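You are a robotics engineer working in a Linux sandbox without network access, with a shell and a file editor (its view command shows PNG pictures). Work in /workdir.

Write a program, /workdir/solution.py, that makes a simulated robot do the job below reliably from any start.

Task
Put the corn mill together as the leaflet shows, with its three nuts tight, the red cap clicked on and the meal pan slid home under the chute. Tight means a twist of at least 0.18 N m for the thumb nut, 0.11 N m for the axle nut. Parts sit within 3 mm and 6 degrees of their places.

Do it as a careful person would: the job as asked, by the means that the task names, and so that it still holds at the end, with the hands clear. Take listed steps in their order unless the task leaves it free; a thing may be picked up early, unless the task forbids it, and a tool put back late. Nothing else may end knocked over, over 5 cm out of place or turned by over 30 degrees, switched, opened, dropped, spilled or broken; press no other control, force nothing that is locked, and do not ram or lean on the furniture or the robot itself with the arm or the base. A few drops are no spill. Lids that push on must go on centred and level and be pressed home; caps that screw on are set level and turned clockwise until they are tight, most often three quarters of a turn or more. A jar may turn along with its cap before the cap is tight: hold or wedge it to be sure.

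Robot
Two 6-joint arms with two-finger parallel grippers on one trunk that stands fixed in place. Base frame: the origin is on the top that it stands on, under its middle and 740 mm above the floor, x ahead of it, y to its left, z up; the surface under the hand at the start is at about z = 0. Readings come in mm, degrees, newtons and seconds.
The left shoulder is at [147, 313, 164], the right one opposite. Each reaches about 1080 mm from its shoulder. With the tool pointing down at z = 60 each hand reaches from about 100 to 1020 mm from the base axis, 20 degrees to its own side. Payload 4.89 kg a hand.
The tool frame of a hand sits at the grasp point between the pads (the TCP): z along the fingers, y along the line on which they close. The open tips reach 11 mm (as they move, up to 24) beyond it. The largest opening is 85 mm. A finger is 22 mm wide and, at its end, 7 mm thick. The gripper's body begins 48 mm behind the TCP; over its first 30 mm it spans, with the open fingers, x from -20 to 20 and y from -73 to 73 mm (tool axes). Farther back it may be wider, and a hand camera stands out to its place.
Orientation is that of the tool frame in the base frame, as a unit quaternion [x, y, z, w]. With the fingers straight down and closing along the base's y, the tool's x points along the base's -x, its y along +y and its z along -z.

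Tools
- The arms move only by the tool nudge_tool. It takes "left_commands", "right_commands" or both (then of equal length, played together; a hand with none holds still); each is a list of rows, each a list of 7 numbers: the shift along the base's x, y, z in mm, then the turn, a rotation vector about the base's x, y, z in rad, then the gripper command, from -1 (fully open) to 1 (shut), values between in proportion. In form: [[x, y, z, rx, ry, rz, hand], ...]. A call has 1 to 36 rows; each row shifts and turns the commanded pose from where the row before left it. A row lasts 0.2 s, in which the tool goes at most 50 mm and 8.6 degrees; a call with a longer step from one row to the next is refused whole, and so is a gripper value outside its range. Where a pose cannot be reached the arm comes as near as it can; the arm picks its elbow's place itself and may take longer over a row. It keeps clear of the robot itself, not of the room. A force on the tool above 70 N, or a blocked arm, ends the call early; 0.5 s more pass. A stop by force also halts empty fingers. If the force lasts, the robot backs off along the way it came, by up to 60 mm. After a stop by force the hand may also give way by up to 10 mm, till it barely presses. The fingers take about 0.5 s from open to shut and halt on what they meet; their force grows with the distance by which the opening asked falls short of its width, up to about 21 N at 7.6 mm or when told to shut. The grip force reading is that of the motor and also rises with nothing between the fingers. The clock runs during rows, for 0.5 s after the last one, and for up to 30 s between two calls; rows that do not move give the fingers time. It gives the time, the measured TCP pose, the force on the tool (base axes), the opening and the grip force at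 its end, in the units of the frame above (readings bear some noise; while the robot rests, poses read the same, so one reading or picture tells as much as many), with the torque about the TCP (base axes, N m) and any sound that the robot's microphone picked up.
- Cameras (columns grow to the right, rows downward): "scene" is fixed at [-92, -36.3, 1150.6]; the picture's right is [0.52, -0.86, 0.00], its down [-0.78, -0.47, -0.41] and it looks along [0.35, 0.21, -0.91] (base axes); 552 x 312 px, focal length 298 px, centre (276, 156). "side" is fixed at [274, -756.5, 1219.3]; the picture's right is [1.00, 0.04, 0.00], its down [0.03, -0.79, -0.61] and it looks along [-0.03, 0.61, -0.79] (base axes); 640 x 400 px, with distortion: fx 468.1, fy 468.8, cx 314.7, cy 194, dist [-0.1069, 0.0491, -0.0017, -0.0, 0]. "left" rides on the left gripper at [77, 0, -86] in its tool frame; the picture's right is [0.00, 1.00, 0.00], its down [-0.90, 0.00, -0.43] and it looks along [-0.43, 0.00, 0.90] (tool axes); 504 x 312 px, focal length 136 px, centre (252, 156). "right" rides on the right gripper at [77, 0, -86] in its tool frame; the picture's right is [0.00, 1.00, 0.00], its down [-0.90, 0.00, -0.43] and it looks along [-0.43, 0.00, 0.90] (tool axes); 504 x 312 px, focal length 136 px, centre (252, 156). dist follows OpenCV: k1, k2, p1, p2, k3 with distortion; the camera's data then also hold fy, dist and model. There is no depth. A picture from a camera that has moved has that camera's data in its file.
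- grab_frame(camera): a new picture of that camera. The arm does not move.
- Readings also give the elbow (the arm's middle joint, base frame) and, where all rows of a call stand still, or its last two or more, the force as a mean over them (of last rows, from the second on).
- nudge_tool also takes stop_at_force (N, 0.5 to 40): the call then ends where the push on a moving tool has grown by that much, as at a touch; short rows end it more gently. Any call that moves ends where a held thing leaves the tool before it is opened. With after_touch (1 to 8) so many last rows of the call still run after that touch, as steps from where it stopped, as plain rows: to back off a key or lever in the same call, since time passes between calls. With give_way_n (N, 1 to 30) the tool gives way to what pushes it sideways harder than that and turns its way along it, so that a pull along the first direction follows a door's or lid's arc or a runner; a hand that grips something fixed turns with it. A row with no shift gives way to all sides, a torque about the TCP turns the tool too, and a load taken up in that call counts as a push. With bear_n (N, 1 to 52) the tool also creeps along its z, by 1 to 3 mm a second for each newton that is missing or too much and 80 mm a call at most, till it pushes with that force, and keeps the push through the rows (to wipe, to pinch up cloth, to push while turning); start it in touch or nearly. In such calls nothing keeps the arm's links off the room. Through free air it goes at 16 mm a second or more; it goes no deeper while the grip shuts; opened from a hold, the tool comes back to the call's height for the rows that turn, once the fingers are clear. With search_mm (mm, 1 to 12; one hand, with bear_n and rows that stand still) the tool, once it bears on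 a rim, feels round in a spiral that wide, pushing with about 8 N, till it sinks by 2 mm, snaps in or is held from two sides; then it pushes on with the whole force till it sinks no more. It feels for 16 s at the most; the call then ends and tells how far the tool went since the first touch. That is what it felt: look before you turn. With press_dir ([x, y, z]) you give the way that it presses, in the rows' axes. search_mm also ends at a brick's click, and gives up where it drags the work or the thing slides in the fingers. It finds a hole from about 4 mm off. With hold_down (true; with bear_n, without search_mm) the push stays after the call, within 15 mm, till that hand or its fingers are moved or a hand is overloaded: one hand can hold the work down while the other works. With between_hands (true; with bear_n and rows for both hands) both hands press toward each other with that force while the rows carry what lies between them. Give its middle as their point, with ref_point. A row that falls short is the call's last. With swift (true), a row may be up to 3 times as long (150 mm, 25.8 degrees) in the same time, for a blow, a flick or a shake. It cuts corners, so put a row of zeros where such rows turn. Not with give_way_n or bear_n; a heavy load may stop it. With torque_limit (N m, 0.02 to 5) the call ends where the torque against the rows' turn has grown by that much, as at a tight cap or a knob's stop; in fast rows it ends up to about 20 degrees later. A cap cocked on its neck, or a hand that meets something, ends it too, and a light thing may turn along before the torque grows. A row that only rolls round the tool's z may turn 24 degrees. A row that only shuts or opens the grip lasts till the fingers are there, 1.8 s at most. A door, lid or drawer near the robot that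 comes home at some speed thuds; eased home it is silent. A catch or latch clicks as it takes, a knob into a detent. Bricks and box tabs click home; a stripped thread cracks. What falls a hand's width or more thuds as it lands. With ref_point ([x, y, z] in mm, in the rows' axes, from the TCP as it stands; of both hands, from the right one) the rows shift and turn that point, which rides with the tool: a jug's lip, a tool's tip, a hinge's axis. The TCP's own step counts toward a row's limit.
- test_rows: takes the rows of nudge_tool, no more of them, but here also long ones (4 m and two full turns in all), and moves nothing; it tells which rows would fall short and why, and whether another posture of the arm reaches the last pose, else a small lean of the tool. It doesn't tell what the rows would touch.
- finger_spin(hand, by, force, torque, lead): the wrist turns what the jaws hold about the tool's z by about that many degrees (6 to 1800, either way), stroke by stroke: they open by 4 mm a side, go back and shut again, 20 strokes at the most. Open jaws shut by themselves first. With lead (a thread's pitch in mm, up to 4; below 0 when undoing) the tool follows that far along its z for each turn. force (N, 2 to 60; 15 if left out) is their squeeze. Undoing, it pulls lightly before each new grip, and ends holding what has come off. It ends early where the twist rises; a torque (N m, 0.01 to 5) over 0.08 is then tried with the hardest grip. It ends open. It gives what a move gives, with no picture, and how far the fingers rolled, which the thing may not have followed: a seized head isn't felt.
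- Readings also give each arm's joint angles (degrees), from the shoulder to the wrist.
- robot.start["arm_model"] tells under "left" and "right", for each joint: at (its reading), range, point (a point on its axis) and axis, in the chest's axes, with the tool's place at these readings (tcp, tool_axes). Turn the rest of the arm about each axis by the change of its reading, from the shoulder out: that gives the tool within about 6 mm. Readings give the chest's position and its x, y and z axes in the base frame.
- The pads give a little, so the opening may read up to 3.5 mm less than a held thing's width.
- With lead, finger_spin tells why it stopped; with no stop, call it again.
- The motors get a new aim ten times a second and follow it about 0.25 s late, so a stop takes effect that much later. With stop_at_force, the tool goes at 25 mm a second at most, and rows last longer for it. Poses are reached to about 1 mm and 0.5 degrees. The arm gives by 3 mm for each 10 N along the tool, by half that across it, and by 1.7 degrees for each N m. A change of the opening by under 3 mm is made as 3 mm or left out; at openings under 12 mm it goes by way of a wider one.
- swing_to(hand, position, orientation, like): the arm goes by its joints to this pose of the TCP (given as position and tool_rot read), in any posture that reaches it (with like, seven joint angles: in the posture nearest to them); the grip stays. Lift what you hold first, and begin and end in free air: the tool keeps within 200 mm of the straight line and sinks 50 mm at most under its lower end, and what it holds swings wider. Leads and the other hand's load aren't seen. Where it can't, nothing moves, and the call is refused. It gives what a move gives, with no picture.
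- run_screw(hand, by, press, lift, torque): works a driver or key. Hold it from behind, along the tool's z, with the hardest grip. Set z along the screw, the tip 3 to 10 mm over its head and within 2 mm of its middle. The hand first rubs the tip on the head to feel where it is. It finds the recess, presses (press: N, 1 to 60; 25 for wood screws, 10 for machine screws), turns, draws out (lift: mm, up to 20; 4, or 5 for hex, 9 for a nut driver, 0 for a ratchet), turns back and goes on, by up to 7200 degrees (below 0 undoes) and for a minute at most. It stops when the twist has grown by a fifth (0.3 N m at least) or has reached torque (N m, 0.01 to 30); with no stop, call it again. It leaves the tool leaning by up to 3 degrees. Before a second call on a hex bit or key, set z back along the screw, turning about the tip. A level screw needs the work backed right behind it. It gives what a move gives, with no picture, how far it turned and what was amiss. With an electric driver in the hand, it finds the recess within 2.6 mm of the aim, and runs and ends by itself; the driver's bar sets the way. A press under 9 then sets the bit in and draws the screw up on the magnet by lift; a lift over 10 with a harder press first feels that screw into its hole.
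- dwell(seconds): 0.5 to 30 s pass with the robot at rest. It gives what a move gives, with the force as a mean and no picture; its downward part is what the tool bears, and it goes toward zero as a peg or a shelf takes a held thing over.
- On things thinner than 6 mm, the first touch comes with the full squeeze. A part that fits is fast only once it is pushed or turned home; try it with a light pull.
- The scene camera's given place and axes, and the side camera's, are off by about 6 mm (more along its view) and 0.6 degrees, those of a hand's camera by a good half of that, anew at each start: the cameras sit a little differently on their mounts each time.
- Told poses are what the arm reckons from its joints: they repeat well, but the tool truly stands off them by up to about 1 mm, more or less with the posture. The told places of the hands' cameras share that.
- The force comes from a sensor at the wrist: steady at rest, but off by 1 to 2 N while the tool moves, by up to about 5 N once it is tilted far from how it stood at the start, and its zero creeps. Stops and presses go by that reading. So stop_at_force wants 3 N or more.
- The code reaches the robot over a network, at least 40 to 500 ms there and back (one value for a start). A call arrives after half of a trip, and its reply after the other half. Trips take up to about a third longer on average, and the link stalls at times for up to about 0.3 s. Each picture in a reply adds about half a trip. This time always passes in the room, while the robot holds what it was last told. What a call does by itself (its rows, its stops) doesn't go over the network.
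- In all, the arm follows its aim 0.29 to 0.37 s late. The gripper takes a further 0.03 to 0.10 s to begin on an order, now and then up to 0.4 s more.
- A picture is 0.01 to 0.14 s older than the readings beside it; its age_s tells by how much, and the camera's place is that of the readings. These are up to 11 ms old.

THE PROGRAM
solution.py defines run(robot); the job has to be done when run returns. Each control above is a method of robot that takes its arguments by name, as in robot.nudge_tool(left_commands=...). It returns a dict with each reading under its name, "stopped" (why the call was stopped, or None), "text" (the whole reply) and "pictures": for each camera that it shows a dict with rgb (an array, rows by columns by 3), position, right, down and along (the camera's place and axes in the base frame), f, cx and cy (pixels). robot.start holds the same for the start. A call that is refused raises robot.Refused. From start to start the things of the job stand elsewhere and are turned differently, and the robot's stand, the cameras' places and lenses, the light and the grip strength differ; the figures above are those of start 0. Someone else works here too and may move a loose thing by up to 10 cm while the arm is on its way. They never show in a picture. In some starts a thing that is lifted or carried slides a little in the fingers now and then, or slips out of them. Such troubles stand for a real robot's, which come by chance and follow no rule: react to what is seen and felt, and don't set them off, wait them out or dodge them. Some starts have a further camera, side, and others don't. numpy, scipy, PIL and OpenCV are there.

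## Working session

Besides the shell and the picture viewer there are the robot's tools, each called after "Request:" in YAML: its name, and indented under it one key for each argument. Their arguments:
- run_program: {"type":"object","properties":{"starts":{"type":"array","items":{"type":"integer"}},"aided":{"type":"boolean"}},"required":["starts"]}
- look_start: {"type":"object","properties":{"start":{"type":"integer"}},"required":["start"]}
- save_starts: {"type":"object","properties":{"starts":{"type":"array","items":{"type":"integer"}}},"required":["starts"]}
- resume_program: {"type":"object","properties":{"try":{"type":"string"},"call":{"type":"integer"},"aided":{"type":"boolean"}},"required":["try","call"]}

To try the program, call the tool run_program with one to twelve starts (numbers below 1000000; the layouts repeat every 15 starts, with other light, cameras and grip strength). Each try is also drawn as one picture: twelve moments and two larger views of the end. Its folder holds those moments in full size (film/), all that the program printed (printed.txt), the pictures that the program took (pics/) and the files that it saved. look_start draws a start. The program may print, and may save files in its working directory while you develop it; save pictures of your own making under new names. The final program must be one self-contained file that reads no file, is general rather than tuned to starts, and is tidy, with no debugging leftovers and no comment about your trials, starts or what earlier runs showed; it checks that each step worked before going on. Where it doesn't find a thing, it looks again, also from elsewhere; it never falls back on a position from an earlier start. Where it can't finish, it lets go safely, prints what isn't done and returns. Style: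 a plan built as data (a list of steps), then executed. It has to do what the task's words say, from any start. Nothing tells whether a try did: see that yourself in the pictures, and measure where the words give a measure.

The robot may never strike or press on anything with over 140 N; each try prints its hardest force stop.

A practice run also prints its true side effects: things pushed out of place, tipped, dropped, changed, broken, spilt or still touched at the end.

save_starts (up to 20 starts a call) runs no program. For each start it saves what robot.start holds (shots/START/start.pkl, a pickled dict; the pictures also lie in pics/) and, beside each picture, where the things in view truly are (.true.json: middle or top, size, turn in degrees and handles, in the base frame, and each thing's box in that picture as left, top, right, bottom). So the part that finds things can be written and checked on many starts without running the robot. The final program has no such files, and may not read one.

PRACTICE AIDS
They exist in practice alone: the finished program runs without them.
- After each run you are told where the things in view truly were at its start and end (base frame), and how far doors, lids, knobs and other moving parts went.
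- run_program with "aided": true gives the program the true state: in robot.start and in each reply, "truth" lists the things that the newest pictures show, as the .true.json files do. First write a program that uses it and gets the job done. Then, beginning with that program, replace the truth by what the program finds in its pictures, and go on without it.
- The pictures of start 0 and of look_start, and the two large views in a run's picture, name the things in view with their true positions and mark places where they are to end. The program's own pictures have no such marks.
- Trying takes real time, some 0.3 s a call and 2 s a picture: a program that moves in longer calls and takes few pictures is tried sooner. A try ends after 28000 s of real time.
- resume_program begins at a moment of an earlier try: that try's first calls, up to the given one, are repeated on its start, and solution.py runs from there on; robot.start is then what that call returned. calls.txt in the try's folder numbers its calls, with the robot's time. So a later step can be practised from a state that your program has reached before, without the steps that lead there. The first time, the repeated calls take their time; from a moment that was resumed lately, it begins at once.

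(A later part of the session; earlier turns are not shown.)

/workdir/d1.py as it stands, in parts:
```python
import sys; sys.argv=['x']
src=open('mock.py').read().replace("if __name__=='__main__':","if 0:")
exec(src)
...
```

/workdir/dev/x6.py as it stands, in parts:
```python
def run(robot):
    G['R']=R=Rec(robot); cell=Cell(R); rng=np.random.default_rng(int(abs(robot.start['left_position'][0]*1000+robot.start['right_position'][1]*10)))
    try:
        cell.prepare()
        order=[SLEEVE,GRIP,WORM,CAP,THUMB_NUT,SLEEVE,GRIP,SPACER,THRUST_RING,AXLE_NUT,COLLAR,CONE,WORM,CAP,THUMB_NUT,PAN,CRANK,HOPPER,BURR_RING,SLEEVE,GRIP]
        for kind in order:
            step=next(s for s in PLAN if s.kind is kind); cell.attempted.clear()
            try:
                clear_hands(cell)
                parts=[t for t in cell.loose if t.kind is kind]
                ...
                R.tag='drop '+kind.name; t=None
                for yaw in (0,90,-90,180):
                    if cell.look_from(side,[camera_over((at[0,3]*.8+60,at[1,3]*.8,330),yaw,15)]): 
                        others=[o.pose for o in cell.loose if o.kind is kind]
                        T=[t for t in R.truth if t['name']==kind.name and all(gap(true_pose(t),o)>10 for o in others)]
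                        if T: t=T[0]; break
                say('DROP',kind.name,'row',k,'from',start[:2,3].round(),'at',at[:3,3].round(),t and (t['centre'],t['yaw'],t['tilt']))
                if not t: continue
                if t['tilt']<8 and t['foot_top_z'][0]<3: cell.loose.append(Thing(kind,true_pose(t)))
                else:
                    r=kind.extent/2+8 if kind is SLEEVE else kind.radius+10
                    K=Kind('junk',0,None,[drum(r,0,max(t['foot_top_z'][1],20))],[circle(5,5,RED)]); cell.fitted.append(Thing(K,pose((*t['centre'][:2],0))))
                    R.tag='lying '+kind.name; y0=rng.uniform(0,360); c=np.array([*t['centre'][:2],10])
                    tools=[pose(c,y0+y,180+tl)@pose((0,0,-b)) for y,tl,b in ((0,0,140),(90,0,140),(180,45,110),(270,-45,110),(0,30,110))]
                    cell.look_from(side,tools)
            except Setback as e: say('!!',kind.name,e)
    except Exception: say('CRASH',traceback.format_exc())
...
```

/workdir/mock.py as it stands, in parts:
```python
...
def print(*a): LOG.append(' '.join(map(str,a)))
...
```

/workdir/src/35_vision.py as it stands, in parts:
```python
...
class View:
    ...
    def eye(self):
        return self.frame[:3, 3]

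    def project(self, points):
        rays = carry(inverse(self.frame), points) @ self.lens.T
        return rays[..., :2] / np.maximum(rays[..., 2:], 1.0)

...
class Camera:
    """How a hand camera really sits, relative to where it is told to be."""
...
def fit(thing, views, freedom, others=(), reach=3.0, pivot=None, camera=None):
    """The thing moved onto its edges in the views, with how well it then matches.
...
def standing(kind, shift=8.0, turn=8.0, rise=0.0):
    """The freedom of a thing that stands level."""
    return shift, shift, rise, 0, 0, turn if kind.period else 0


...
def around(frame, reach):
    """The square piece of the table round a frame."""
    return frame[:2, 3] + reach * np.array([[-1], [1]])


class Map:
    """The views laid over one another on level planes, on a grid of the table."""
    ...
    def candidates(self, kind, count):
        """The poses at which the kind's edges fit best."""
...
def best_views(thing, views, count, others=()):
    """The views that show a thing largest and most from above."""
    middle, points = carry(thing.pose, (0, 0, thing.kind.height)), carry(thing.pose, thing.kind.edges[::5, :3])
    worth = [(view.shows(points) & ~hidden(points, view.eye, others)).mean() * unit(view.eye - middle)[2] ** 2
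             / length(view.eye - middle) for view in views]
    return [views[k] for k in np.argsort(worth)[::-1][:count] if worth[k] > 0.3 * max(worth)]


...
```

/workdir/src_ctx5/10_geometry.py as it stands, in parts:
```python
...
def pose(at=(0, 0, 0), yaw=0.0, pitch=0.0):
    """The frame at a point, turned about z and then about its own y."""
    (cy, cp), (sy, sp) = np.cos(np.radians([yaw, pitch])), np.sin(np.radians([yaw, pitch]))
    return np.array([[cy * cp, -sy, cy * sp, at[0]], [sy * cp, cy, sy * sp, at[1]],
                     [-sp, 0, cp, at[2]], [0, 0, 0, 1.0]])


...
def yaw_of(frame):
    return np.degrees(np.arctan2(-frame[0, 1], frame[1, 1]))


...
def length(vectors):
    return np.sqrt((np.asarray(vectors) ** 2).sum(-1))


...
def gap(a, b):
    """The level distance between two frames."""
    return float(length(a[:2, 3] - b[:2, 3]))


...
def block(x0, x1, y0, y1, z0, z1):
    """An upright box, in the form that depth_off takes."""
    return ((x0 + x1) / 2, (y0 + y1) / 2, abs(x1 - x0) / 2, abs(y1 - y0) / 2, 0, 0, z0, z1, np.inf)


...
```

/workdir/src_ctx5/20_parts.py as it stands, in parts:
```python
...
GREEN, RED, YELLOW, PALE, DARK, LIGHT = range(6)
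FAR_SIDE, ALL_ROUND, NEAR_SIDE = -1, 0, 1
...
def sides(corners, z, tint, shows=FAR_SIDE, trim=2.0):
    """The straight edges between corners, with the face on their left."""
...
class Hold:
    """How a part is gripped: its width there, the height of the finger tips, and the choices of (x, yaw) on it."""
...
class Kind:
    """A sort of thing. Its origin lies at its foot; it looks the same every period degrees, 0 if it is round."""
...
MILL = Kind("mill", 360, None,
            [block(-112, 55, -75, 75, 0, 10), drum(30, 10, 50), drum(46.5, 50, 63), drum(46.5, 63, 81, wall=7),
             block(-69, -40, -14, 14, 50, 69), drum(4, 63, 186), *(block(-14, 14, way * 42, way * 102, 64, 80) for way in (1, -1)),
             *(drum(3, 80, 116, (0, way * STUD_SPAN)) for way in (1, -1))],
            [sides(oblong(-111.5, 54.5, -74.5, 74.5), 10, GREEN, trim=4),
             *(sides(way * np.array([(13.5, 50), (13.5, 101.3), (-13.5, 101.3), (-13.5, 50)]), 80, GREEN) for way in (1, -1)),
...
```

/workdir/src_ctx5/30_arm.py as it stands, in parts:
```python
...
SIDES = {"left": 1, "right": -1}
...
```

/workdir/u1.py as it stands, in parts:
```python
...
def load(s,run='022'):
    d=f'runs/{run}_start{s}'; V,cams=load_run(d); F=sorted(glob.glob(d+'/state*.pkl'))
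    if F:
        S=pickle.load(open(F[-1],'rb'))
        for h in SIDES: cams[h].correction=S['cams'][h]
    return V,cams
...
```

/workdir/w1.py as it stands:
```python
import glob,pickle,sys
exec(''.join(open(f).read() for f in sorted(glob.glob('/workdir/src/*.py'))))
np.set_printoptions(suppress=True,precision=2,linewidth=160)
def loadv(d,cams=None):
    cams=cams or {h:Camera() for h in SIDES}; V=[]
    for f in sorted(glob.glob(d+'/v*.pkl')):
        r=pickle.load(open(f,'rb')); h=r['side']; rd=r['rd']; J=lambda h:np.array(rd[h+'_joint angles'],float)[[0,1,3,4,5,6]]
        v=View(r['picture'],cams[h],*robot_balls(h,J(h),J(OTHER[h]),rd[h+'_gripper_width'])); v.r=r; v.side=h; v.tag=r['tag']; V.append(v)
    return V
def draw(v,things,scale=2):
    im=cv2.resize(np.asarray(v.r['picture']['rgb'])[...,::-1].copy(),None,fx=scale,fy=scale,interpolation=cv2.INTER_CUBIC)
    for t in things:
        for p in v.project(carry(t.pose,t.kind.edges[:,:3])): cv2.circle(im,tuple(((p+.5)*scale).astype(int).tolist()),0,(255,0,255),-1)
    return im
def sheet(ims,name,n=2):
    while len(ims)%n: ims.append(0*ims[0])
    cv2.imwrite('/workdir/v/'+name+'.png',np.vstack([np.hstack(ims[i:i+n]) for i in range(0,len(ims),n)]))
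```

Request:
run_program:
  starts: [73,74,78,80,83,85,86,76]
  aided: true

```text
start 73: the program ran to its end; ended at 565 s after 319 calls; force stops 0; side effects: cmill crank was dropped, not set down; cmill sleeve was dropped, not set down; cmill burr was dropped, not set down; cmill nut1 was dropped, not set down; cmill nut0 was dropped, not set down; cmill worm was dropped, not set down; picture: runs/028_start73/film.png
truly, at the start (base frame, mm): thrust ring middle [159.0, 6.0, 4.0], turned -155.0 degrees; square drive sleeve middle [150.0, 112.0, 50.0], turned 104.0 degrees; cone burr middle [554.0, 317.0, 12.0], turned -49.0 degrees; feed worm middle [121.0, 264.0, 19.0], turned 7.0 degrees; burr ring middle [342.0, 270.0, 6.0], turned -94.0 degrees; corn hopper middle [439.0, -397.0, 28.0], turned -105.0 degrees; stud spacer middle [210.0, -199.0, 4.0], turned 22.0 degrees; stud spacer middle [289.0, 114.0, 4.0], turned -18.0 degrees; spacing collar middle [367.0, 473.0, 8.0], turned -131.0 degrees; mill crank middle [477.0, 308.0, 29.0], turned -88.0 degrees; crank grip middle [183.0, -310.0, 20.0], turned -131.0 degrees; meal pan middle [56.0, -205.0, 16.0], turned -83.0 degrees; thumb nut middle [452.0, 24.0, 8.0], turned -1.0 degrees; thumb nut middle [405.0, -58.0, 8.0], turned 157.0 degrees; grip cap middle [404.0, -161.0, 7.0], turned -76.0 degrees; axle nut middle [368.0, 107.0, 10.0], turned 14.0 degrees
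truly, at the end (base frame, mm): thrust ring middle [236.0, 93.0, 4.0], turned -162.0 degrees; square drive sleeve middle [259.0, 128.0, 11.0], turned -135.0 degrees; cone burr middle [461.0, 105.0, 12.0], turned -73.0 degrees; feed worm middle [255.0, 131.0, 38.0], turned -3.0 degrees; burr ring middle [371.0, 223.0, 12.0], turned -108.0 degrees; corn hopper middle [444.0, -287.0, 28.0], turned -101.0 degrees; stud spacer middle [228.0, -51.0, 21.0], turned 54.0 degrees; stud spacer middle [298.0, 120.0, 4.0], turned -22.0 degrees; spacing collar middle [411.0, 390.0, 8.0], turned -152.0 degrees; mill crank middle [473.0, 182.0, 29.0], turned -61.0 degrees; crank grip middle [313.0, -215.0, 14.0], turned -60.0 degrees; meal pan middle [140.0, -128.0, 16.0], turned -89.0 degrees; thumb nut middle [518.0, -38.0, 8.0], turned 3.0 degrees; thumb nut middle [380.0, 162.0, 8.0], turned -100.0 degrees; grip cap middle [416.0, -103.0, 7.0], turned -64.0 degrees; axle nut middle [516.0, 173.0, 10.0], turned 8.0 degrees

start 74: the program ran to its end; ended at 755 s after 362 calls; force stops 0; side effects: cmill burr was dropped, not set down; cmill ring was dropped, not set down; cmill sleeve was dropped, not set down; cmill nut0 was dropped, not set down; cmill hopper was dropped, not set down; cmill worm was dropped, not set down; picture: runs/028_start74/film.png
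truly, at the start (base frame, mm): thrust ring middle [144.0, -22.0, 4.0], turned 157.0 degrees; square drive sleeve middle [445.0, 110.0, 50.0], turned 84.0 degrees; cone burr middle [444.0, 17.0, 12.0], turned 25.0 degrees; feed worm middle [449.0, 203.0, 19.0], turned -36.0 degrees; burr ring middle [253.0, 133.0, 6.0], turned 3.0 degrees; corn hopper middle [482.0, -406.0, 28.0], turned 17.0 degrees; stud spacer middle [134.0, -104.0, 4.0], turned 95.0 degrees; stud spacer middle [242.0, -206.0, 4.0], turned 164.0 degrees; spacing collar middle [106.0, 172.0, 8.0], turned 72.0 degrees; mill crank middle [491.0, 301.0, 29.0], turned 172.0 degrees; crank grip middle [277.0, -338.0, 20.0], turned -119.0 degrees; meal pan middle [302.0, -534.0, 16.0], turned -153.0 degrees; thumb nut middle [392.0, -230.0, 8.0], turned 7.0 degrees; thumb nut middle [428.0, -134.0, 8.0], turned 136.0 degrees; grip cap middle [192.0, -336.0, 7.0], turned -129.0 degrees; axle nut middle [155.0, -149.0, 10.0], turned -176.0 degrees
truly, at the end (base frame, mm): thrust ring middle [145.0, -25.0, 4.0], turned 155.0 degrees; square drive sleeve middle [377.0, 138.0, 11.0], turned 27.0 degrees; cone burr middle [403.0, 2.0, 12.0], turned 42.0 degrees; feed worm middle [505.0, 185.0, 18.0], turned -44.0 degrees; burr ring middle [330.0, 143.0, 17.0], turned -57.0 degrees; corn hopper middle [448.0, -311.0, 44.0], turned 51.0 degrees; stud spacer middle [233.0, -67.0, 14.0], turned 99.0 degrees; stud spacer middle [242.0, -206.0, 4.0], turned 164.0 degrees; spacing collar middle [166.0, 337.0, 8.0], turned -7.0 degrees; mill crank middle [453.0, 215.0, 29.0], turned 106.0 degrees; crank grip middle [292.0, -316.0, 14.0], turned -178.0 degrees; meal pan middle [360.0, -397.0, 16.0], turned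 -132.0 degrees; thumb nut middle [388.0, -163.0, 8.0], turned 0.0 degrees; thumb nut middle [57.0, 54.0, 14.0], turned -7.0 degrees; grip cap middle [182.0, -124.0, 9.0], turned -57.0 degrees; axle nut middle [155.0, -151.0, 10.0], turned -172.0 degrees

start 78: the program ran to its end; ended at 686 s after 365 calls; force stops 0; side effects: cmill burr was dropped, not set down; cmill ring was dropped, not set down; cmill worm was dropped, not set down; cmill nut1 was dropped, not set down; cmill crank was dropped, not set down; picture: runs/028_start78/film.png
truly, at the start (base frame, mm): thrust ring middle [239.0, 228.0, 4.0], turned -117.0 degrees; square drive sleeve middle [538.0, 159.0, 50.0], turned 65.0 degrees; cone burr middle [127.0, -49.0, 12.0], turned 47.0 degrees; feed worm middle [498.0, 87.0, 19.0], turned 140.0 degrees; burr ring middle [320.0, 94.0, 6.0], turned 22.0 degrees; corn hopper middle [461.0, -480.0, 28.0], turned -15.0 degrees; stud spacer middle [500.0, -158.0, 4.0], turned -71.0 degrees; stud spacer middle [349.0, -238.0, 4.0], turned -167.0 degrees; spacing collar middle [145.0, 214.0, 8.0], turned -160.0 degrees; mill crank middle [397.0, 339.0, 29.0], turned -168.0 degrees; crank grip middle [142.0, -276.0, 20.0], turned 40.0 degrees; meal pan middle [227.0, -521.0, 16.0], turned -111.0 degrees; thumb nut middle [455.0, -264.0, 8.0], turned 172.0 degrees; thumb nut middle [443.0, -120.0, 8.0], turned 85.0 degrees; grip cap middle [322.0, -434.0, 7.0], turned 25.0 degrees; axle nut middle [281.0, -293.0, 10.0], turned 108.0 degrees
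truly, at the end (base frame, mm):

start 80: the program ran to its end; ended at 448 s after 273 calls; force stops 0; side effects: cmill worm was dropped, not set down; cmill nut0 was dropped, not set down; cmill sleeve was dropped, not set down; cmill ring was dropped, not set down; picture: runs/028_start80/film.png
truly, at the start (base frame, mm): thrust ring middle [443.0, 100.0, 4.0], turned 95.0 degrees; square drive sleeve middle [106.0, 49.0, 50.0], turned -101.0 degrees; cone burr middle [378.0, 135.0, 12.0], turned 24.0 degrees; feed worm middle [531.0, 235.0, 19.0], turned -11.0 degrees; burr ring middle [362.0, 240.0, 6.0], turned -1.0 degrees; corn hopper middle [428.0, -421.0, 28.0], turned -110.0 degrees; stud spacer middle [222.0, -159.0, 4.0], turned -109.0 degrees; stud spacer middle [506.0, -97.0, 4.0], turned 112.0 degrees; spacing collar middle [163.0, 328.0, 8.0], turned -37.0 degrees; mill crank middle [298.0, 409.0, 29.0], turned 156.0 degrees; crank grip middle [284.0, -167.0, 20.0], turned -38.0 degrees; meal pan middle [262.0, -403.0, 16.0], turned -34.0 degrees; thumb nut middle [148.0, 116.0, 8.0], turned 117.0 degrees; thumb nut middle [82.0, -157.0, 8.0], turned -60.0 degrees; grip cap middle [330.0, -213.0, 7.0], turned 161.0 degrees; axle nut middle [121.0, -8.0, 10.0], turned -30.0 degrees
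truly, at the end (base frame, mm): thrust ring middle [396.0, 14.0, 4.0], turned 83.0 degrees; square drive sleeve middle [138.0, -62.0, 12.0], turned 54.0 degrees; cone burr middle [377.0, 134.0, 12.0], turned 35.0 degrees; feed worm middle [469.0, 117.0, 19.0], turned -40.0 degrees; burr ring middle [366.0, 208.0, 6.0], turned -2.0 degrees; corn hopper middle [428.0, -421.0, 28.0], turned -110.0 degrees; stud spacer middle [229.0, -25.0, 14.0], turned -82.0 degrees; stud spacer middle [506.0, -97.0, 4.0], turned 112.0 degrees; spacing collar middle [153.0, 304.0, 8.0], turned -29.0 degrees; mill crank middle [232.0, 467.0, 29.0], turned 157.0 degrees; crank grip middle [307.0, -312.0, 14.0], turned -158.0 degrees; meal pan middle [262.0, -403.0, 16.0], turned -34.0 degrees; thumb nut middle [164.0, 47.0, 8.0], turned 15.0 degrees; thumb nut middle [82.0, -157.0, 8.0], turned -60.0 degrees; grip cap middle [402.0, -57.0, 7.0], turned 166.0 degrees; axle nut middle [121.0, -8.0, 10.0], turned -30.0 degrees

start 83: the program ran to its end; ended at 573 s after 324 calls; force stops 0; side effects: cmill ring was dropped, not set down; cmill nut1 was dropped, not set down; cmill sleeve was dropped, not set down; cmill burr was dropped, not set down; cmill crank was dropped, not set down; cmill nut0 was dropped, not set down; picture: runs/028_start83/film.png
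truly, at the start (base frame, mm): thrust ring middle [328.0, 237.0, 4.0], turned -96.0 degrees; square drive sleeve middle [269.0, -57.0, 50.0], turned -103.0 degrees; cone burr middle [438.0, 208.0, 12.0], turned -118.0 degrees; feed worm middle [332.0, 597.0, 19.0], turned 103.0 degrees; burr ring middle [266.0, 407.0, 6.0], turned -27.0 degrees; corn hopper middle [368.0, -359.0, 28.0], turned -179.0 degrees; stud spacer middle [422.0, -109.0, 4.0], turned 127.0 degrees; stud spacer middle [140.0, 1.0, 4.0], turned -125.0 degrees; spacing collar middle [212.0, 230.0, 8.0], turned -172.0 degrees; mill crank middle [556.0, 405.0, 29.0], turned -134.0 degrees; crank grip middle [344.0, -48.0, 20.0], turned 74.0 degrees; meal pan middle [150.0, -264.0, 16.0], turned 49.0 degrees; thumb nut middle [146.0, 80.0, 8.0], turned -118.0 degrees; thumb nut middle [350.0, -152.0, 8.0], turned 137.0 degrees; grip cap middle [25.0, -107.0, 7.0], turned 135.0 degrees; axle nut middle [467.0, -18.0, 10.0], turned -79.0 degrees
truly, at the end (base frame, mm): thrust ring middle [398.0, 184.0, 4.0], turned 80.0 degrees; square drive sleeve middle [267.0, 28.0, 22.0], turned 12.0 degrees; cone burr middle [375.0, 133.0, 21.0], turned -84.0 degrees; feed worm middle [405.0, 489.0, 19.0], turned 73.0 degrees; burr ring middle [296.0, 373.0, 6.0], turned -38.0 degrees; corn hopper middle [417.0, -255.0, 28.0], turned -152.0 degrees; stud spacer middle [422.0, -109.0, 4.0], turned 127.0 degrees; stud spacer middle [227.0, 95.0, 14.0], turned -144.0 degrees; spacing collar middle [211.0, 230.0, 8.0], turned -161.0 degrees; mill crank middle [557.0, 404.0, 29.0], turned -134.0 degrees; crank grip middle [471.0, 157.0, 14.0], turned 155.0 degrees; meal pan middle [150.0, -264.0, 16.0],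 turned 49.0 degrees; thumb nut middle [165.0, 125.0, 8.0], turned -24.0 degrees; thumb nut middle [513.0, 20.0, 8.0], turned 37.0 degrees; grip cap middle [74.0, -53.0, 7.0], turned 137.0 degrees; axle nut middle [390.0, 46.0, 10.0], turned -66.0 degrees

start 85: the program ran to its end; ended at 557 s after 343 calls; force stops 0; side effects: cmill crown on the floor; cmill nut1 was dropped, not set down; cmill burr was dropped, not set down; cmill hopper was dropped, not set down; cmill worm was dropped, not set down; cmill crank was dropped, not set down; picture: runs/028_start85/film.png
truly, at the start (base frame, mm): thrust ring middle [359.0, 154.0, 4.0], turned -168.0 degrees; square drive sleeve middle [336.0, 375.0, 50.0], turned 148.0 degrees; cone burr middle [259.0, 158.0, 12.0], turned -77.0 degrees; feed worm middle [516.0, 357.0, 19.0], turned 141.0 degrees; burr ring middle [59.0, 220.0, 6.0], turned -66.0 degrees; corn hopper middle [406.0, -329.0, 28.0], turned -15.0 degrees; stud spacer middle [430.0, 29.0, 4.0], turned 72.0 degrees; stud spacer middle [315.0, -154.0, 4.0], turned -94.0 degrees; spacing collar middle [128.0, -21.0, 8.0], turned 52.0 degrees; mill crank middle [472.0, 171.0, 29.0], turned 82.0 degrees; crank grip middle [383.0, -210.0, 20.0], turned 174.0 degrees; meal pan middle [205.0, -237.0, 16.0], turned -91.0 degrees; thumb nut middle [409.0, -91.0, 8.0], turned -136.0 degrees; thumb nut middle [324.0, -447.0, 8.0], turned -152.0 degrees; grip cap middle [209.0, -356.0, 7.0], turned -12.0 degrees; axle nut middle [256.0, -142.0, 10.0], turned -55.0 degrees
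truly, at the end (base frame, mm):

start 86: the program ran to its end; ended at 632 s after 340 calls; force stops 0; side effects: cmill ring was dropped, not set down; cmill nut0 was dropped, not set down; cmill crank was dropped, not set down; cmill worm was dropped, not set down; cmill hopper was dropped, not set down; picture: runs/028_start86/film.png
truly, at the start (base frame, mm): thrust ring middle [120.0, 42.0, 4.0], turned 175.0 degrees; square drive sleeve middle [444.0, 106.0, 50.0], turned -129.0 degrees; cone burr middle [276.0, 108.0, 12.0], turned -166.0 degrees; feed worm middle [309.0, 485.0, 19.0], turned 14.0 degrees; burr ring middle [322.0, 271.0, 6.0], turned -83.0 degrees; corn hopper middle [448.0, -380.0, 28.0], turned 127.0 degrees; stud spacer middle [156.0, -124.0, 4.0], turned -80.0 degrees; stud spacer middle [184.0, 42.0, 4.0], turned -86.0 degrees; spacing collar middle [204.0, 201.0, 8.0], turned -5.0 degrees; mill crank middle [507.0, 351.0, 29.0], turned 84.0 degrees; crank grip middle [78.0, -82.0, 20.0], turned 56.0 degrees; meal pan middle [38.0, -181.0, 16.0], turned -129.0 degrees; thumb nut middle [451.0, 17.0, 8.0], turned -109.0 degrees; thumb nut middle [287.0, -469.0, 8.0], turned 58.0 degrees; grip cap middle [253.0, -169.0, 7.0], turned 52.0 degrees; axle nut middle [389.0, -223.0, 10.0], turned -145.0 degrees
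truly, at the end (base frame, mm): thrust ring middle [221.0, -17.0, 14.0], turned -162.0 degrees; square drive sleeve middle [478.0, 113.0, 12.0], turned 45.0 degrees; cone burr middle [305.0, 30.0, 92.0], turned -176.0 degrees; feed worm middle [419.0, 415.0, 19.0], turned -29.0 degrees; burr ring middle [344.0, 216.0, 6.0], turned -84.0 degrees; corn hopper middle [456.0, -355.0, 28.0], turned 137.0 degrees; stud spacer middle [150.0, -131.0, 4.0], turned -77.0 degrees; stud spacer middle [250.0, 50.0, 14.0], turned -81.0 degrees; spacing collar middle [158.0, -53.0, 8.0], turned -104.0 degrees; mill crank middle [497.0, 209.0, 29.0], turned 47.0 degrees; crank grip middle [182.0, -98.0, 13.0], turned 166.0 degrees; meal pan middle [135.0, -96.0, 20.0], turned -93.0 degrees; thumb nut middle [444.0, 187.0, 8.0], turned -24.0 degrees; thumb nut middle [287.0, -469.0, 8.0], turned 58.0 degrees; grip cap middle [489.0, -201.0, 7.0], turned 84.0 degrees; axle nut middle [238.0, -446.0, 10.0], turned -136.0 degrees

start 76: the program ran to its end; ended at 500 s after 244 calls; force stops 0; side effects: cmill hopper was dropped, not set down; cmill burr was dropped, not set down; cmill nut1 was dropped, not set down; cmill ring was dropped, not set down; cmill pan was dropped, not set down; picture: runs/028_start76/film.png
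truly, at the start (base frame, mm): thrust ring middle [348.0, -9.0, 4.0], turned 115.0 degrees; square drive sleeve middle [460.0, -26.0, 50.0], turned 17.0 degrees; cone burr middle [593.0, 155.0, 12.0], turned 94.0 degrees; feed worm middle [159.0, 337.0, 19.0], turned -38.0 degrees; burr ring middle [303.0, 145.0, 6.0], turned 103.0 degrees; corn hopper middle [331.0, -397.0, 28.0], turned -95.0 degrees; stud spacer middle [444.0, -382.0, 4.0], turned 139.0 degrees; stud spacer middle [434.0, -286.0, 4.0], turned 150.0 degrees; spacing collar middle [94.0, -14.0, 8.0], turned -170.0 degrees; mill crank middle [522.0, 163.0, 29.0], turned -88.0 degrees; crank grip middle [381.0, -249.0, 20.0], turned 77.0 degrees; meal pan middle [183.0, -311.0, 16.0], turned -82.0 degrees; thumb nut middle [130.0, -224.0, 8.0], turned 133.0 degrees; thumb nut middle [108.0, -109.0, 8.0], turned 125.0 degrees; grip cap middle [251.0, -224.0, 7.0], turned -15.0 degrees; axle nut middle [442.0, -168.0, 10.0], turned 111.0 degrees
truly, at the end (base frame, mm): thrust ring middle [348.0, -9.0, 4.0], turned 115.0 degrees; square drive sleeve middle [463.0, -20.0, 12.0], turned -134.0 degrees; cone burr middle [516.0, 34.0, 20.0], turned -57.0 degrees; feed worm middle [159.0, 337.0, 19.0], turned -38.0 degrees; burr ring middle [319.0, 97.0, 10.0], turned 101.0 degrees; corn hopper middle [331.0, -399.0, 28.0], turned -95.0 degrees; stud spacer middle [444.0, -382.0, 4.0], turned 139.0 degrees; stud spacer middle [442.0, -212.0, 4.0], turned 152.0 degrees; spacing collar middle [94.0, -14.0, 8.0], turned -170.0 degrees; mill crank middle [513.0, 192.0, 29.0], turned -98.0 degrees; crank grip middle [405.0, -223.0, 14.0], turned 10.0 degrees; meal pan middle [188.0, -299.0, 16.0], turned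 -67.0 degrees; thumb nut middle [130.0, -224.0, 8.0], turned 133.0 degrees; thumb nut middle [-1.0, -138.0, 8.0], turned 72.0 degrees; grip cap middle [202.0, -438.0, 9.0], turned -101.0 degrees; axle nut middle [516.0, -104.0, 10.0], turned 36.0 degrees
```

```bash
cd /workdir; grep -h "DROP" runs/028*/log.txt | sed 's/^\[[0-9]*\] DROP //' | python3 -c "
import sys,re,collections
D=collections.defaultdict(list)
for l in sys.stdin:
    m=re.match(r'(.*) row (\d) from \[(.*?)\] at \[(.*?)\] (.*)',l); at=list(map(float,m[4].split())); t=eval(m[5])
    D[m[1]].append((int(m[2]),'r%s h%d:%s'%(m[2],at[2], 'None' if not t else 't%d z%d d%d'%(t[2],t[0][2],((t[0][0]-at[0])**2+(t[0][1]-at[1])**2)**.5))))
for k in D: print(k,'|',' | '.join(x[1] for x in sorted(D[k])))
"; grep -h "CRASH\|!!" runs/028*/log.txt | cut -c1-150
```

```text
square drive sleeve | r0 h70:t0 z50 d1 | r0 h70:t0 z50 d2 | r2 h109:t0 z50 d22 | r2 h143:t94 z12 d106 | r2 h169:t81 z22 d84 | r3 h180:t87 z17 d64 | r3 h183:t0 z50 d33 | r4 h183:t94 z12 d103 | r4 h197:t94 z11 d99 | r4 h230:t94 z12 d63
crank grip | r0 h107:t0 z20 d0 | r2 h149:t88 z14 d42 | r2 h176:t92 z14 d218 | r2 h181:t88 z14 d41 | r2 h181:t92 z14 d149 | r2 h184:None | r2 h190:t88 z14 d57 | r3 h163:t92 z14 d15 | r3 h186:t0 z20 d21 | r4 h173:t92 z13 d104
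feed worm | r0 h104:t0 z19 d34 | r0 h105:t0 z19 d1 | r2 h138:t0 z19 d32 | r2 h150:t90 z18 d106 | r2 h172:t0 z19 d8 | r3 h142:t0 z19 d36 | r3 h173:t0 z19 d32 | r3 h196:t0 z19 d49 | r3 h210:None | r4 h168:t0 z19 d23 | r5 h199:t4 z38 d12
grip cap | r0 h122:t0 z7 d0 | r0 h123:t0 z7 d0 | r2 h167:t0 z7 d29 | r2 h169:t88 z9 d178 | r2 h171:t180 z7 d180 | r2 h187:t0 z7 d25 | r2 h187:t88 z9 d288 | r2 h204:t0 z7 d11 | r3 h159:t0 z7 d26 | r3 h180:None | r3 h191:t0 z7 d21 | r4 h207:t90 z9 d115 | r4 h248:t0 z7 d35
thumb nut | r0 h121:None | r0 h121:t0 z8 d1 | r0 h121:t0 z8 d90 | r0 h121:t180 z8 d114 | r0 h121:t180 z8 d124 | r2 h133:t180 z8 d77 | r2 h135:t0 z8 d86 | r2 h136:t180 z8 d166 | r2 h141:t90 z14 d57 | r2 h145:t0 z8 d23 | r3 h145:t180 z8 d591 | r3 h172:t180 z8 d127 | r3 h173:t180 z8 d199 | r5 h201:t180 z8 d218
stud spacer | r2 h132:t0 z14 d29 | r2 h137:t0 z4 d144 | r3 h141:t0 z14 d31 | r3 h142:t0 z4 d38 | r3 h161:t0 z14 d46 | r4 h132:t0 z4 d34 | r4 h172:t0 z14 d25 | r4 h174:t0 z21 d20
thrust ring | r0 h124:t0 z4 d1 | r2 h170:t0 z4 d26 | r2 h195:t0 z4 d93 | r2 h225:t0 z4 d2 | r3 h203:t180 z4 d34 | r3 h206:t0 z14 d23 | r3 h213:t0 z4 d92
axle nut | r0 h120:t0 z10 d1 | r2 h199:t90 z-723 d1077 | r3 h203:t0 z10 d25 | r3 h212:t180 z10 d253 | r3 h222:t180 z10 d176 | r3 h225:t0 z10 d253 | r4 h224:t0 z10 d381
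spacing collar | r0 h121:t0 z8 d0 | r0 h122:t0 z8 d17 | r0 h122:t0 z8 d25 | r2 h160:None | r3 h157:t0 z8 d7 | r4 h163:t26 z14 d34 | r4 h210:t180 z8 d192
cone burr | r0 h128:t0 z12 d1 | r3 h170:t121 z20 d3 | r3 h194:None | r3 h213:t180 z12 d205 | r3 h217:t121 z21 d21 | r3 h225:t0 z92 d22 | r3 h229:t11 z17 d80 | r4 h181:t0 z12 d39
meal pan | r2 h118:t0 z16 d10 | r3 h111:t9 z20 d13 | r3 h113:t0 z16 d29 | r4 h121:t0 z16 d5 | r5 h152:t0 z16 d26
mill crank | r0 h120:t0 z29 d17 | r2 h160:None | r2 h221:None | r4 h171:t0 z29 d46 | r4 h172:t0 z29 d23 | r5 h152:t0 z29 d47
corn hopper | r0 h125:t0 z28 d3 | r2 h184:None | r3 h168:t0 z28 d33 | r4 h223:t0 z28 d10 | r4 h238:t10 z44 d12 | r5 h177:t0 z28 d20
burr ring | r2 h163:t0 z6 d13 | r2 h164:t0 z6 d41 | r2 h166:t8 z12 d30 | r2 h175:t0 z6 d28 | r2 h189:t2 z10 d26 | r4 h168:None | r5 h199:t167 z17 d97
[140] !! square drive sleeve the square drive sleeve did not come up with the hand
[248] !! square drive sleeve the square drive sleeve is no longer where it was
[280] !! thrust ring that is a thumb nut
[394] !! thumb nut that is a thrust ring
[439] !! mill crank the mill crank has been moved
[626] !! corn hopper the corn hopper has been moved
[684] !! square drive sleeve the square drive sleeve did not come up with the hand
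[410] !! mill crank the fingers met something over the mill crank
[428] !! corn hopper the fingers met something over the corn hopper
```

```bash
cd /workdir && grep -H "!!.*sleeve" runs/028*/log.txt | cut -c1-150; cat > w6.py <<'EOF'
import pickle,glob,collections,numpy as np
D=collections.defaultdict(list); GF=collections.defaultdict(list)
for d in sorted(glob.glob('runs/02[78]*')):
    prev=[]
    for f in sorted(glob.glob(d+'/v*.pkl')):
        r=pickle.load(open(f,'rb')); h=r['side']; rd=r['rd']
        if not r['tag'].startswith('pick'): prev=[]; continue
        cur=(r['tag'],rd[h+'_gripper_width'],rd[h+'_contact_force'][2],rd[h+'_gripper_force'])
        if len(prev)>=2 and prev[-2][0]==cur[0] and cur[1]<prev[-1][1]-8: D[cur[0]].append(cur[2]-prev[-2][2]); GF[d].append(cur[3])
        prev.append(cur)
for k,v in D.items(): print(k,len(v),np.round(np.percentile(v,[25,50,75]),2))
for k,v in GF.items(): print(k,np.round(np.percentile(v,[0,50,100]),1))
EOF
python w6.py
```

```text
runs/028_start76/log.txt:[140] !! square drive sleeve the square drive sleeve did not come up with the hand
runs/028_start76/log.txt:[248] !! square drive sleeve the square drive sleeve is no longer where it was
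runs/028_start78/log.txt:[684] !! square drive sleeve the square drive sleeve did not come up with the hand
pick meal pan 29 [-1.1 -0.9 -0.6]
pick thrust ring 17 [-1.2 -0.9 -0.7]
pick square drive sleeve 24 [-2.1  -1.7  -1.48]
pick cone burr 18 [-2.98 -2.85 -2.7 ]
pick feed worm 20 [-1.2  -1.05 -0.68]
pick burr ring 17 [-3.2 -3.  -2.8]
pick corn hopper 14 [-1.38 -1.1  -0.88]
pick stud spacer 26 [-0.57 -0.3  -0.02]
pick thumb nut 35 [-1.2 -0.9 -0.6]
pick spacing collar 16 [-0.62 -0.4  -0.2 ]
pick mill crank 15 [-2.15 -2.   -1.45]
pick axle nut 18 [-1.18 -0.85 -0.5 ]
pick crank grip 18 [-0.6  -0.4  -0.32]
pick grip cap 23 [-0.45 -0.2  -0.2 ]
runs/027_start60 [31.1 31.7 32.5]
runs/027_start61 [27.4 27.8 28.3]
runs/027_start62 [38.2 38.7 39.2]
runs/027_start64 [20.2 20.6 21.2]
runs/027_start66 [36.3 36.6 37.1]
runs/027_start67 [29.4 29.8 30.5]
runs/027_start69 [ 0.  42.5 43. ]
runs/027_start70 [30.1 30.8 31.3]
runs/027_start71 [42.  42.7 43.5]
runs/027_start72 [ 0.1 20.6 20.8]
runs/027_start84 [40.1 40.8 41.3]
runs/028_start73 [41.1 41.6 42.3]
runs/028_start74 [20.5 20.8 21.4]
runs/028_start76 [32.2 32.8 33.1]
runs/028_start78 [35.2 35.7 36.2]
runs/028_start80 [41.3 41.6 42.1]
runs/028_start83 [37.2 37.7 38.3]
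runs/028_start85 [30.2 30.7 31.4]
runs/028_start86 [34.2 34.8 35.3]
```

```bash
cd /workdir && cat > w7.py <<'EOF'
exec(open('w1.py').read())
import sys
def crops(name,span,maxn=40,px=200):
    ims=[]
    for d in sorted(glob.glob('runs/028*')):
        for f in sorted(glob.glob(d+'/v*.pkl')):
            r=pickle.load(open(f,'rb'))
            if r['tag']!='lying '+name: continue
            T=[t for t in r['truth'] if t['name']==name and (t['tilt']>8 or t['foot_top_z'][0]>3)]
            if not T: continue
            p=r['picture']; c=np.array(T[0]['centre'])-p['position']; z=c@p['along']; u=(p['cx']+p['f']*(c@p['right'])/z,p['cy']+p['f']*(c@p['down'])/z)
            im=cv2.getRectSubPix(np.asarray(p['rgb'])[...,::-1].copy(),(int(span*p['f']/z),)*2,tuple(map(float,u))); im=cv2.resize(im,(px,px),interpolation=cv2.INTER_CUBIC)
            cv2.putText(im,f"{d[-2:]} t{T[0]['tilt']}",(2,12),0,.45,(255,255,255),1); ims.append(im)
    return ims[:maxn]
if __name__=='__main__':
    sheet(crops('square drive sleeve',140,32),'w7',8)
    sheet(crops('thumb nut',50,16)+crops('crank grip',70,16)+crops('grip cap',45,8),'w8',8)
EOF
python w7.py
```

```text
(no output)
```

View /workdir/v/w7.png

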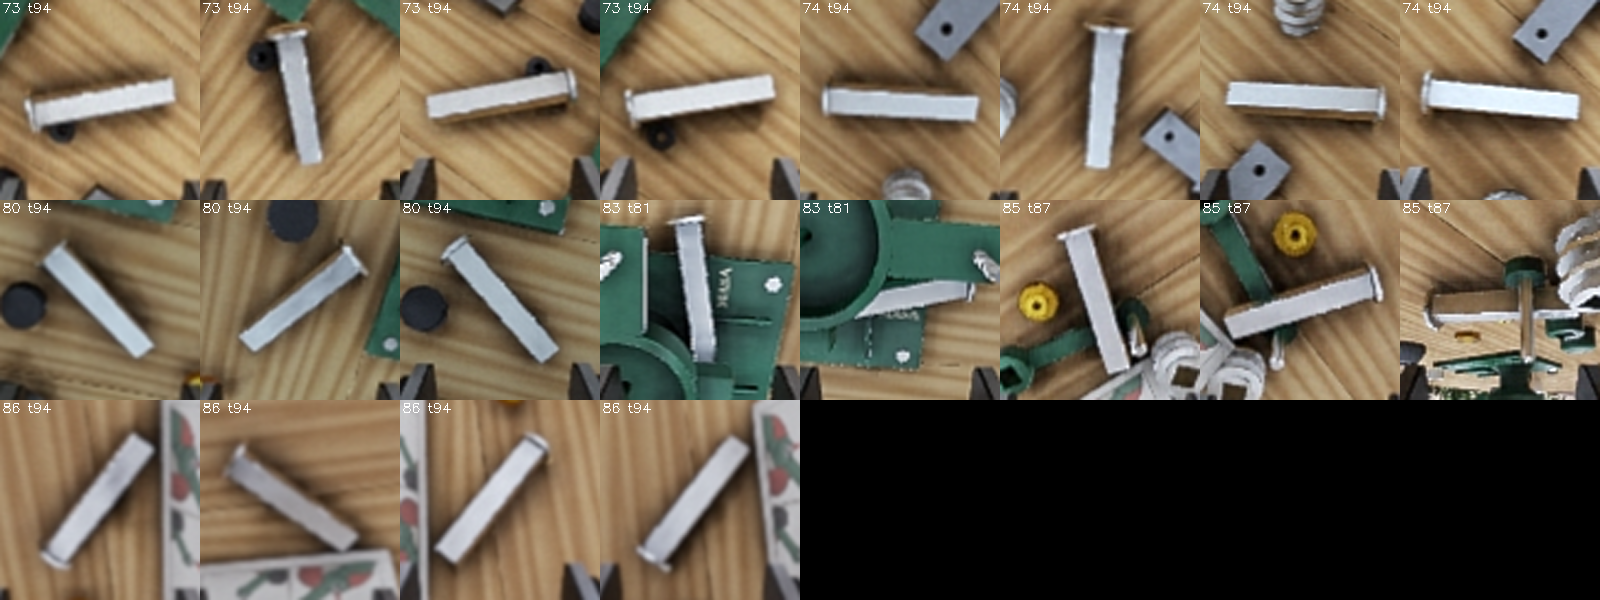

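View /workdir/v/w8.png

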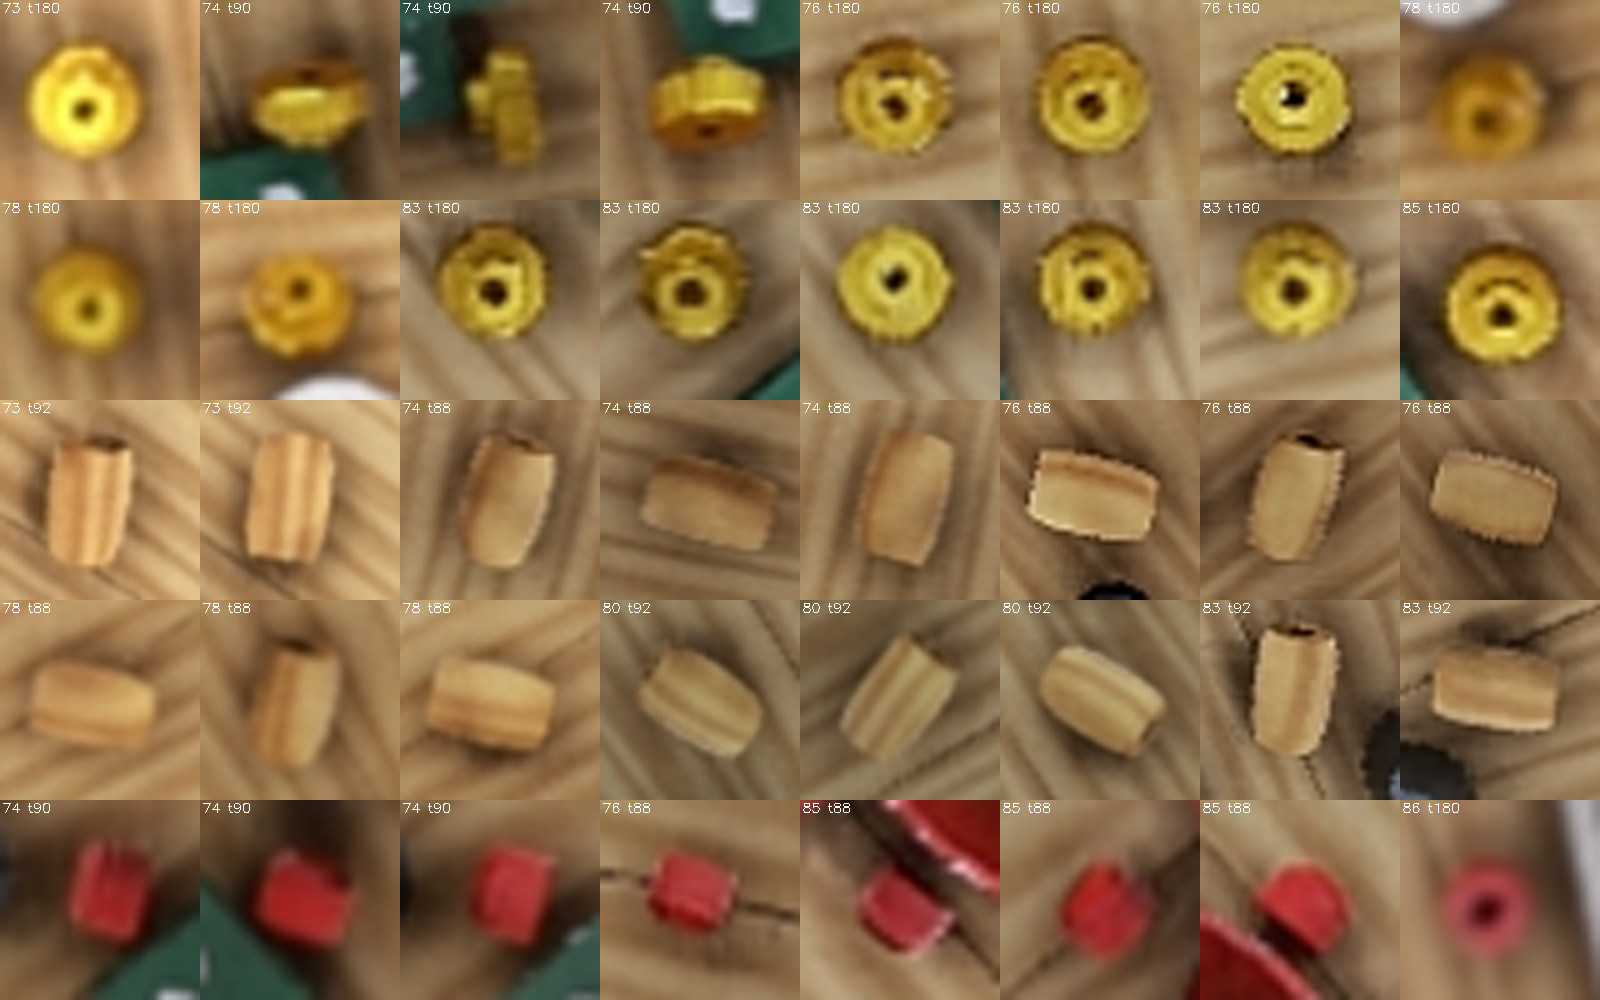

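```bash
cd /workdir && cat > w8.py <<'EOF'
exec(open('w1.py').read())
def band(x0,x1,half,z,tint):
    return np.vstack([sides(way*np.array([(x0,-half),(x1,-half)])+(0 if way>0 else [x0+x1,0]),z,tint,ALL_ROUND,trim=1.5) for way in (1,-1)])
FS=Kind("fallen sleeve",360,Hold(16,3,()),[block(-50,50,-8,8,0,21),block(-50,-47,-13,13,0,29)],
  [*(band(x,x+32,8,21.6-.07*(x+46),PALE) for x in (-46,-14,18)),sides([(50,-8),(50,8)],16,PALE,ALL_ROUND),
   sides([(-48.7,12),(-48.7,-12)],27,PALE,ALL_ROUND,trim=0),sides([(-45.7,-14),(-45.7,-10)],24,PALE,ALL_ROUND,trim=0),sides([(-45.7,10),(-45.7,14)],24,PALE,ALL_ROUND,trim=0)])
def cams_of(d):
    cams={h:Camera() for h in SIDES}; V=loadv(d,cams); mills=[]
    for h in SIDES:
        L=[v for v in V if v.tag=='cal' and v.side==h and round(v.r['rd'][h+'_position'][2]) in (139,140,141,214,215,216)][:6]
        mill=Map(L,3.).candidates(MILL,1)[0]
        for reach in (5,2): mill=fit(mill,L,standing(MILL,rise=.7),reach=reach,camera=cams[h])
        mills.append(mill)
    return V,mills[0]
if __name__=='__main__':
  ims=[]
  for d in sorted(glob.glob('runs/028*'))+['runs/027_start69','runs/027_start72']:
    V,mill=cams_of(d)
    down=[v for v in V if any('sleeve' in t['name'] and t['tilt']>60 for t in v.r['truth'])]
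    if not down: continue
    t=next(t for t in down[0].r['truth'] if 'sleeve' in t['name']); c=np.array(t['centre'])
    for label,views in (('first',down[:1]),('close',[v for v in down[:6] if 'sleeve' in v.tag][:6]),('wide',[v for v in down[:14] if v.eye[2]>270])):
        if not views: continue
        C=Map(views,2.,[mill],around(pose(c),220)).candidates(FS,4); out=[]
        for g in C:
            if g.match<.05: continue
            bv=best_views(g,views,4,[mill]); F=[fit(replace(g,pose=g.pose@pose(yaw=y)),bv,standing(FS,rise=2),[mill],reach=2) for y in (0,180)]
            b=max(F,key=lambda f:f.match); out.append((b.match,b,f"d{gap(b.pose,pose(c)):.0f} y{yaw_of(b.pose):.0f} c{g.match:.2f} m{F[0].match:.2f}/{F[1].match:.2f}",bv))
        out.sort(key=lambda o:-o[0]); print(d[-2:],t['tilt'],label,len(views),' | '.join(o[2] for o in out))
        if out and label!='first':
            b,v=out[0][1],out[0][3][0]; im=draw(v,[b],4); p=(v.project(b.pose[:3,3]+[0,0,20])+.5)*4; im=cv2.getRectSubPix(im,(int(4*140*136/length(v.eye-c)),)*2,tuple(map(float,p))); ims.append(cv2.resize(im,(260,260)))
  sheet(ims,'w8',6)
EOF
python w8.py
```

```text
73 94 first 1 d2 y136 c0.33 m0.59/0.55 | d174 y-50 c0.13 m0.28/0.18 | d129 y-123 c0.18 m0.21/0.19 | d191 y-133 c0.20 m0.17/0.14
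73 94 close 5 d0 y136 c0.54 m0.65/0.44 | d194 y48 c0.18 m0.17/0.18 | d130 y-123 c0.18 m0.16/0.15 | d139 y-136 c0.11 m0.10/0.07
73 94 wide 2 d3 y137 c0.32 m0.54/0.41 | d175 y-50 c0.13 m0.21/0.17 | d117 y113 c0.18 m0.15/0.17 | d192 y-131 c0.20 m0.15/0.12
74 94 first 1 d1 y128 c0.40 m0.63/0.56 | d163 y-3 c0.19 m0.33/0.33 | d97 y-143 c0.20 m0.22/0.16 | d179 y42 c0.21 m0.15/0.13
74 94 close 5 d1 y128 c0.63 m0.72/0.45 | d170 y13 c0.35 m0.31/0.23 | d106 y-151 c0.23 m0.17/0.16 | d179 y-140 c0.20 m0.12/0.13
74 94 wide 2 d1 y128 c0.39 m0.63/0.56 | d163 y-3 c0.19 m0.33/0.33 | d98 y-142 c0.19 m0.19/0.10 | d179 y41 c0.19 m0.15/0.13
76 94 first 1 d185 y90 c0.19 m0.33/0.30 | d233 y169 c0.13 m0.18/0.10 | d137 y38 c0.15 m0.16/0.17 | d283 y27 c0.11 m0.11/0.06
76 94 wide 2 d2 y43 c0.63 m0.74/0.62 | d245 y-45 c0.24 m0.22/0.19 | d55 y-154 c0.23 m0.20/0.22 | d184 y76 c0.22 m0.20/0.20
80 94 first 1 d1 y-127 c0.42 m0.53/0.51 | d152 y-94 c0.07 m0.18/0.09 | d63 y-98 c0.08 m0.15/0.12 | d56 y-35 c0.08 m0.15/0.13
80 94 close 4 d1 y-126 c0.51 m0.63/0.46 | d253 y-93 c0.10 m0.24/0.24 | d221 y-94 c0.10 m0.17/0.15 | d210 y-80 c0.08 m0.15/0.15
80 94 wide 2 d1 y-126 c0.44 m0.64/0.41 | d63 y46 c0.07 m0.19/0.21 | d152 y-94 c0.07 m0.18/0.09 | d55 y145 c0.08 m0.15/0.15
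83 81 first 1 d179 y-109 c0.10 m0.21/0.06 | d85 y-91 c0.10 m0.20/0.15 | d231 y85 c0.09 m0.16/0.20 | d230 y-98 c0.08 m0.09/0.06
83 81 close 3 d220 y-39 c0.06 m0.09/0.15 | d176 y-106 c0.09 m0.15/0.07 | d81 y-85 c0.07 m0.13/0.12 | d169 y89 c0.06 m0.10/0.09
83 81 wide 2 d79 y-87 c0.08 m0.22/0.18 | d213 y-175 c0.08 m0.20/0.09 | d220 y-38 c0.09 m0.11/0.18 | d181 y-110 c0.09 m0.16/0.08
85 87 first 1 d2 y163 c0.45 m0.64/0.61 | d106 y90 c0.23 m0.41/0.34 | d160 y-169 c0.19 m0.39/0.37 | d67 y90 c0.17 m0.28/0.16
85 87 close 4 d1 y162 c0.41 m0.61/0.49 | d156 y-87 c0.21 m0.37/0.31 | d106 y90 c0.18 m0.32/0.31 | d166 y-169 c0.19 m0.23/0.23
85 87 wide 3 d1 y162 c0.42 m0.65/0.55 | d105 y90 c0.19 m0.34/0.32 | d64 y-87 c0.19 m0.31/0.23 | d213 y-170 c0.21 m0.28/0.19
86 94 first 1 d75 y-91 c0.23 m0.39/0.18 | d86 y17 c0.18 m0.32/0.29 | d193 y131 c0.18 m0.22/0.15 | d175 y-13 c0.14 m0.07/0.09
86 94 close 5 d1 y46 c0.51 m0.44/0.34 | d113 y-2 c0.19 m0.23/0.19 | d177 y-95 c0.20 m0.20/0.21 | d174 y62 c0.20 m0.13/0.11
86 94 wide 2 d75 y-91 c0.21 m0.39/0.18 | d86 y17 c0.18 m0.32/0.29 | d175 y81 c0.15 m0.24/0.23 | d194 y132 c0.16 m0.19/0.13
69 94 first 1 d1 y13 c0.49 m0.64/0.62 | d155 y-86 c0.20 m0.36/0.16 | d72 y-85 c0.18 m0.35/0.12 | d104 y-86 c0.26 m0.33/0.32
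69 94 close 6 d1 y13 c0.53 m0.77/0.56 | d224 y-4 c0.20 m0.21/0.23 | d166 y81 c0.17 m0.22/0.16 | d232 y-18 c0.17 m0.12/0.10
69 94 wide 14 d1 y13 c0.48 m0.76/0.40 | d143 y88 c0.20 m0.32/0.17 | d83 y88 c0.19 m0.29/0.19 | d224 y-4 c0.18 m0.18/0.21
72 92 first 1 d15 y143 c0.13 m0.47/0.43 | d79 y87 c0.11 m0.18/0.14 | d62 y-5 c0.07 m0.10/0.06
72 92 close 6 d15 y143 c0.14 m0.47/0.43 | d178 y-94 c0.08 m0.15/0.12 | d182 y-91 c0.08 m0.14/0.10 | d78 y87 c0.10 m0.12/0.08
72 92 wide 13 d19 y143 c0.11 m0.27/0.28 | d182 y-92 c0.08 m0.09/0.10 | d71 y98 c0.07 m0.06/0.09 | d188 y-91 c0.07 m0.07/0.07
```

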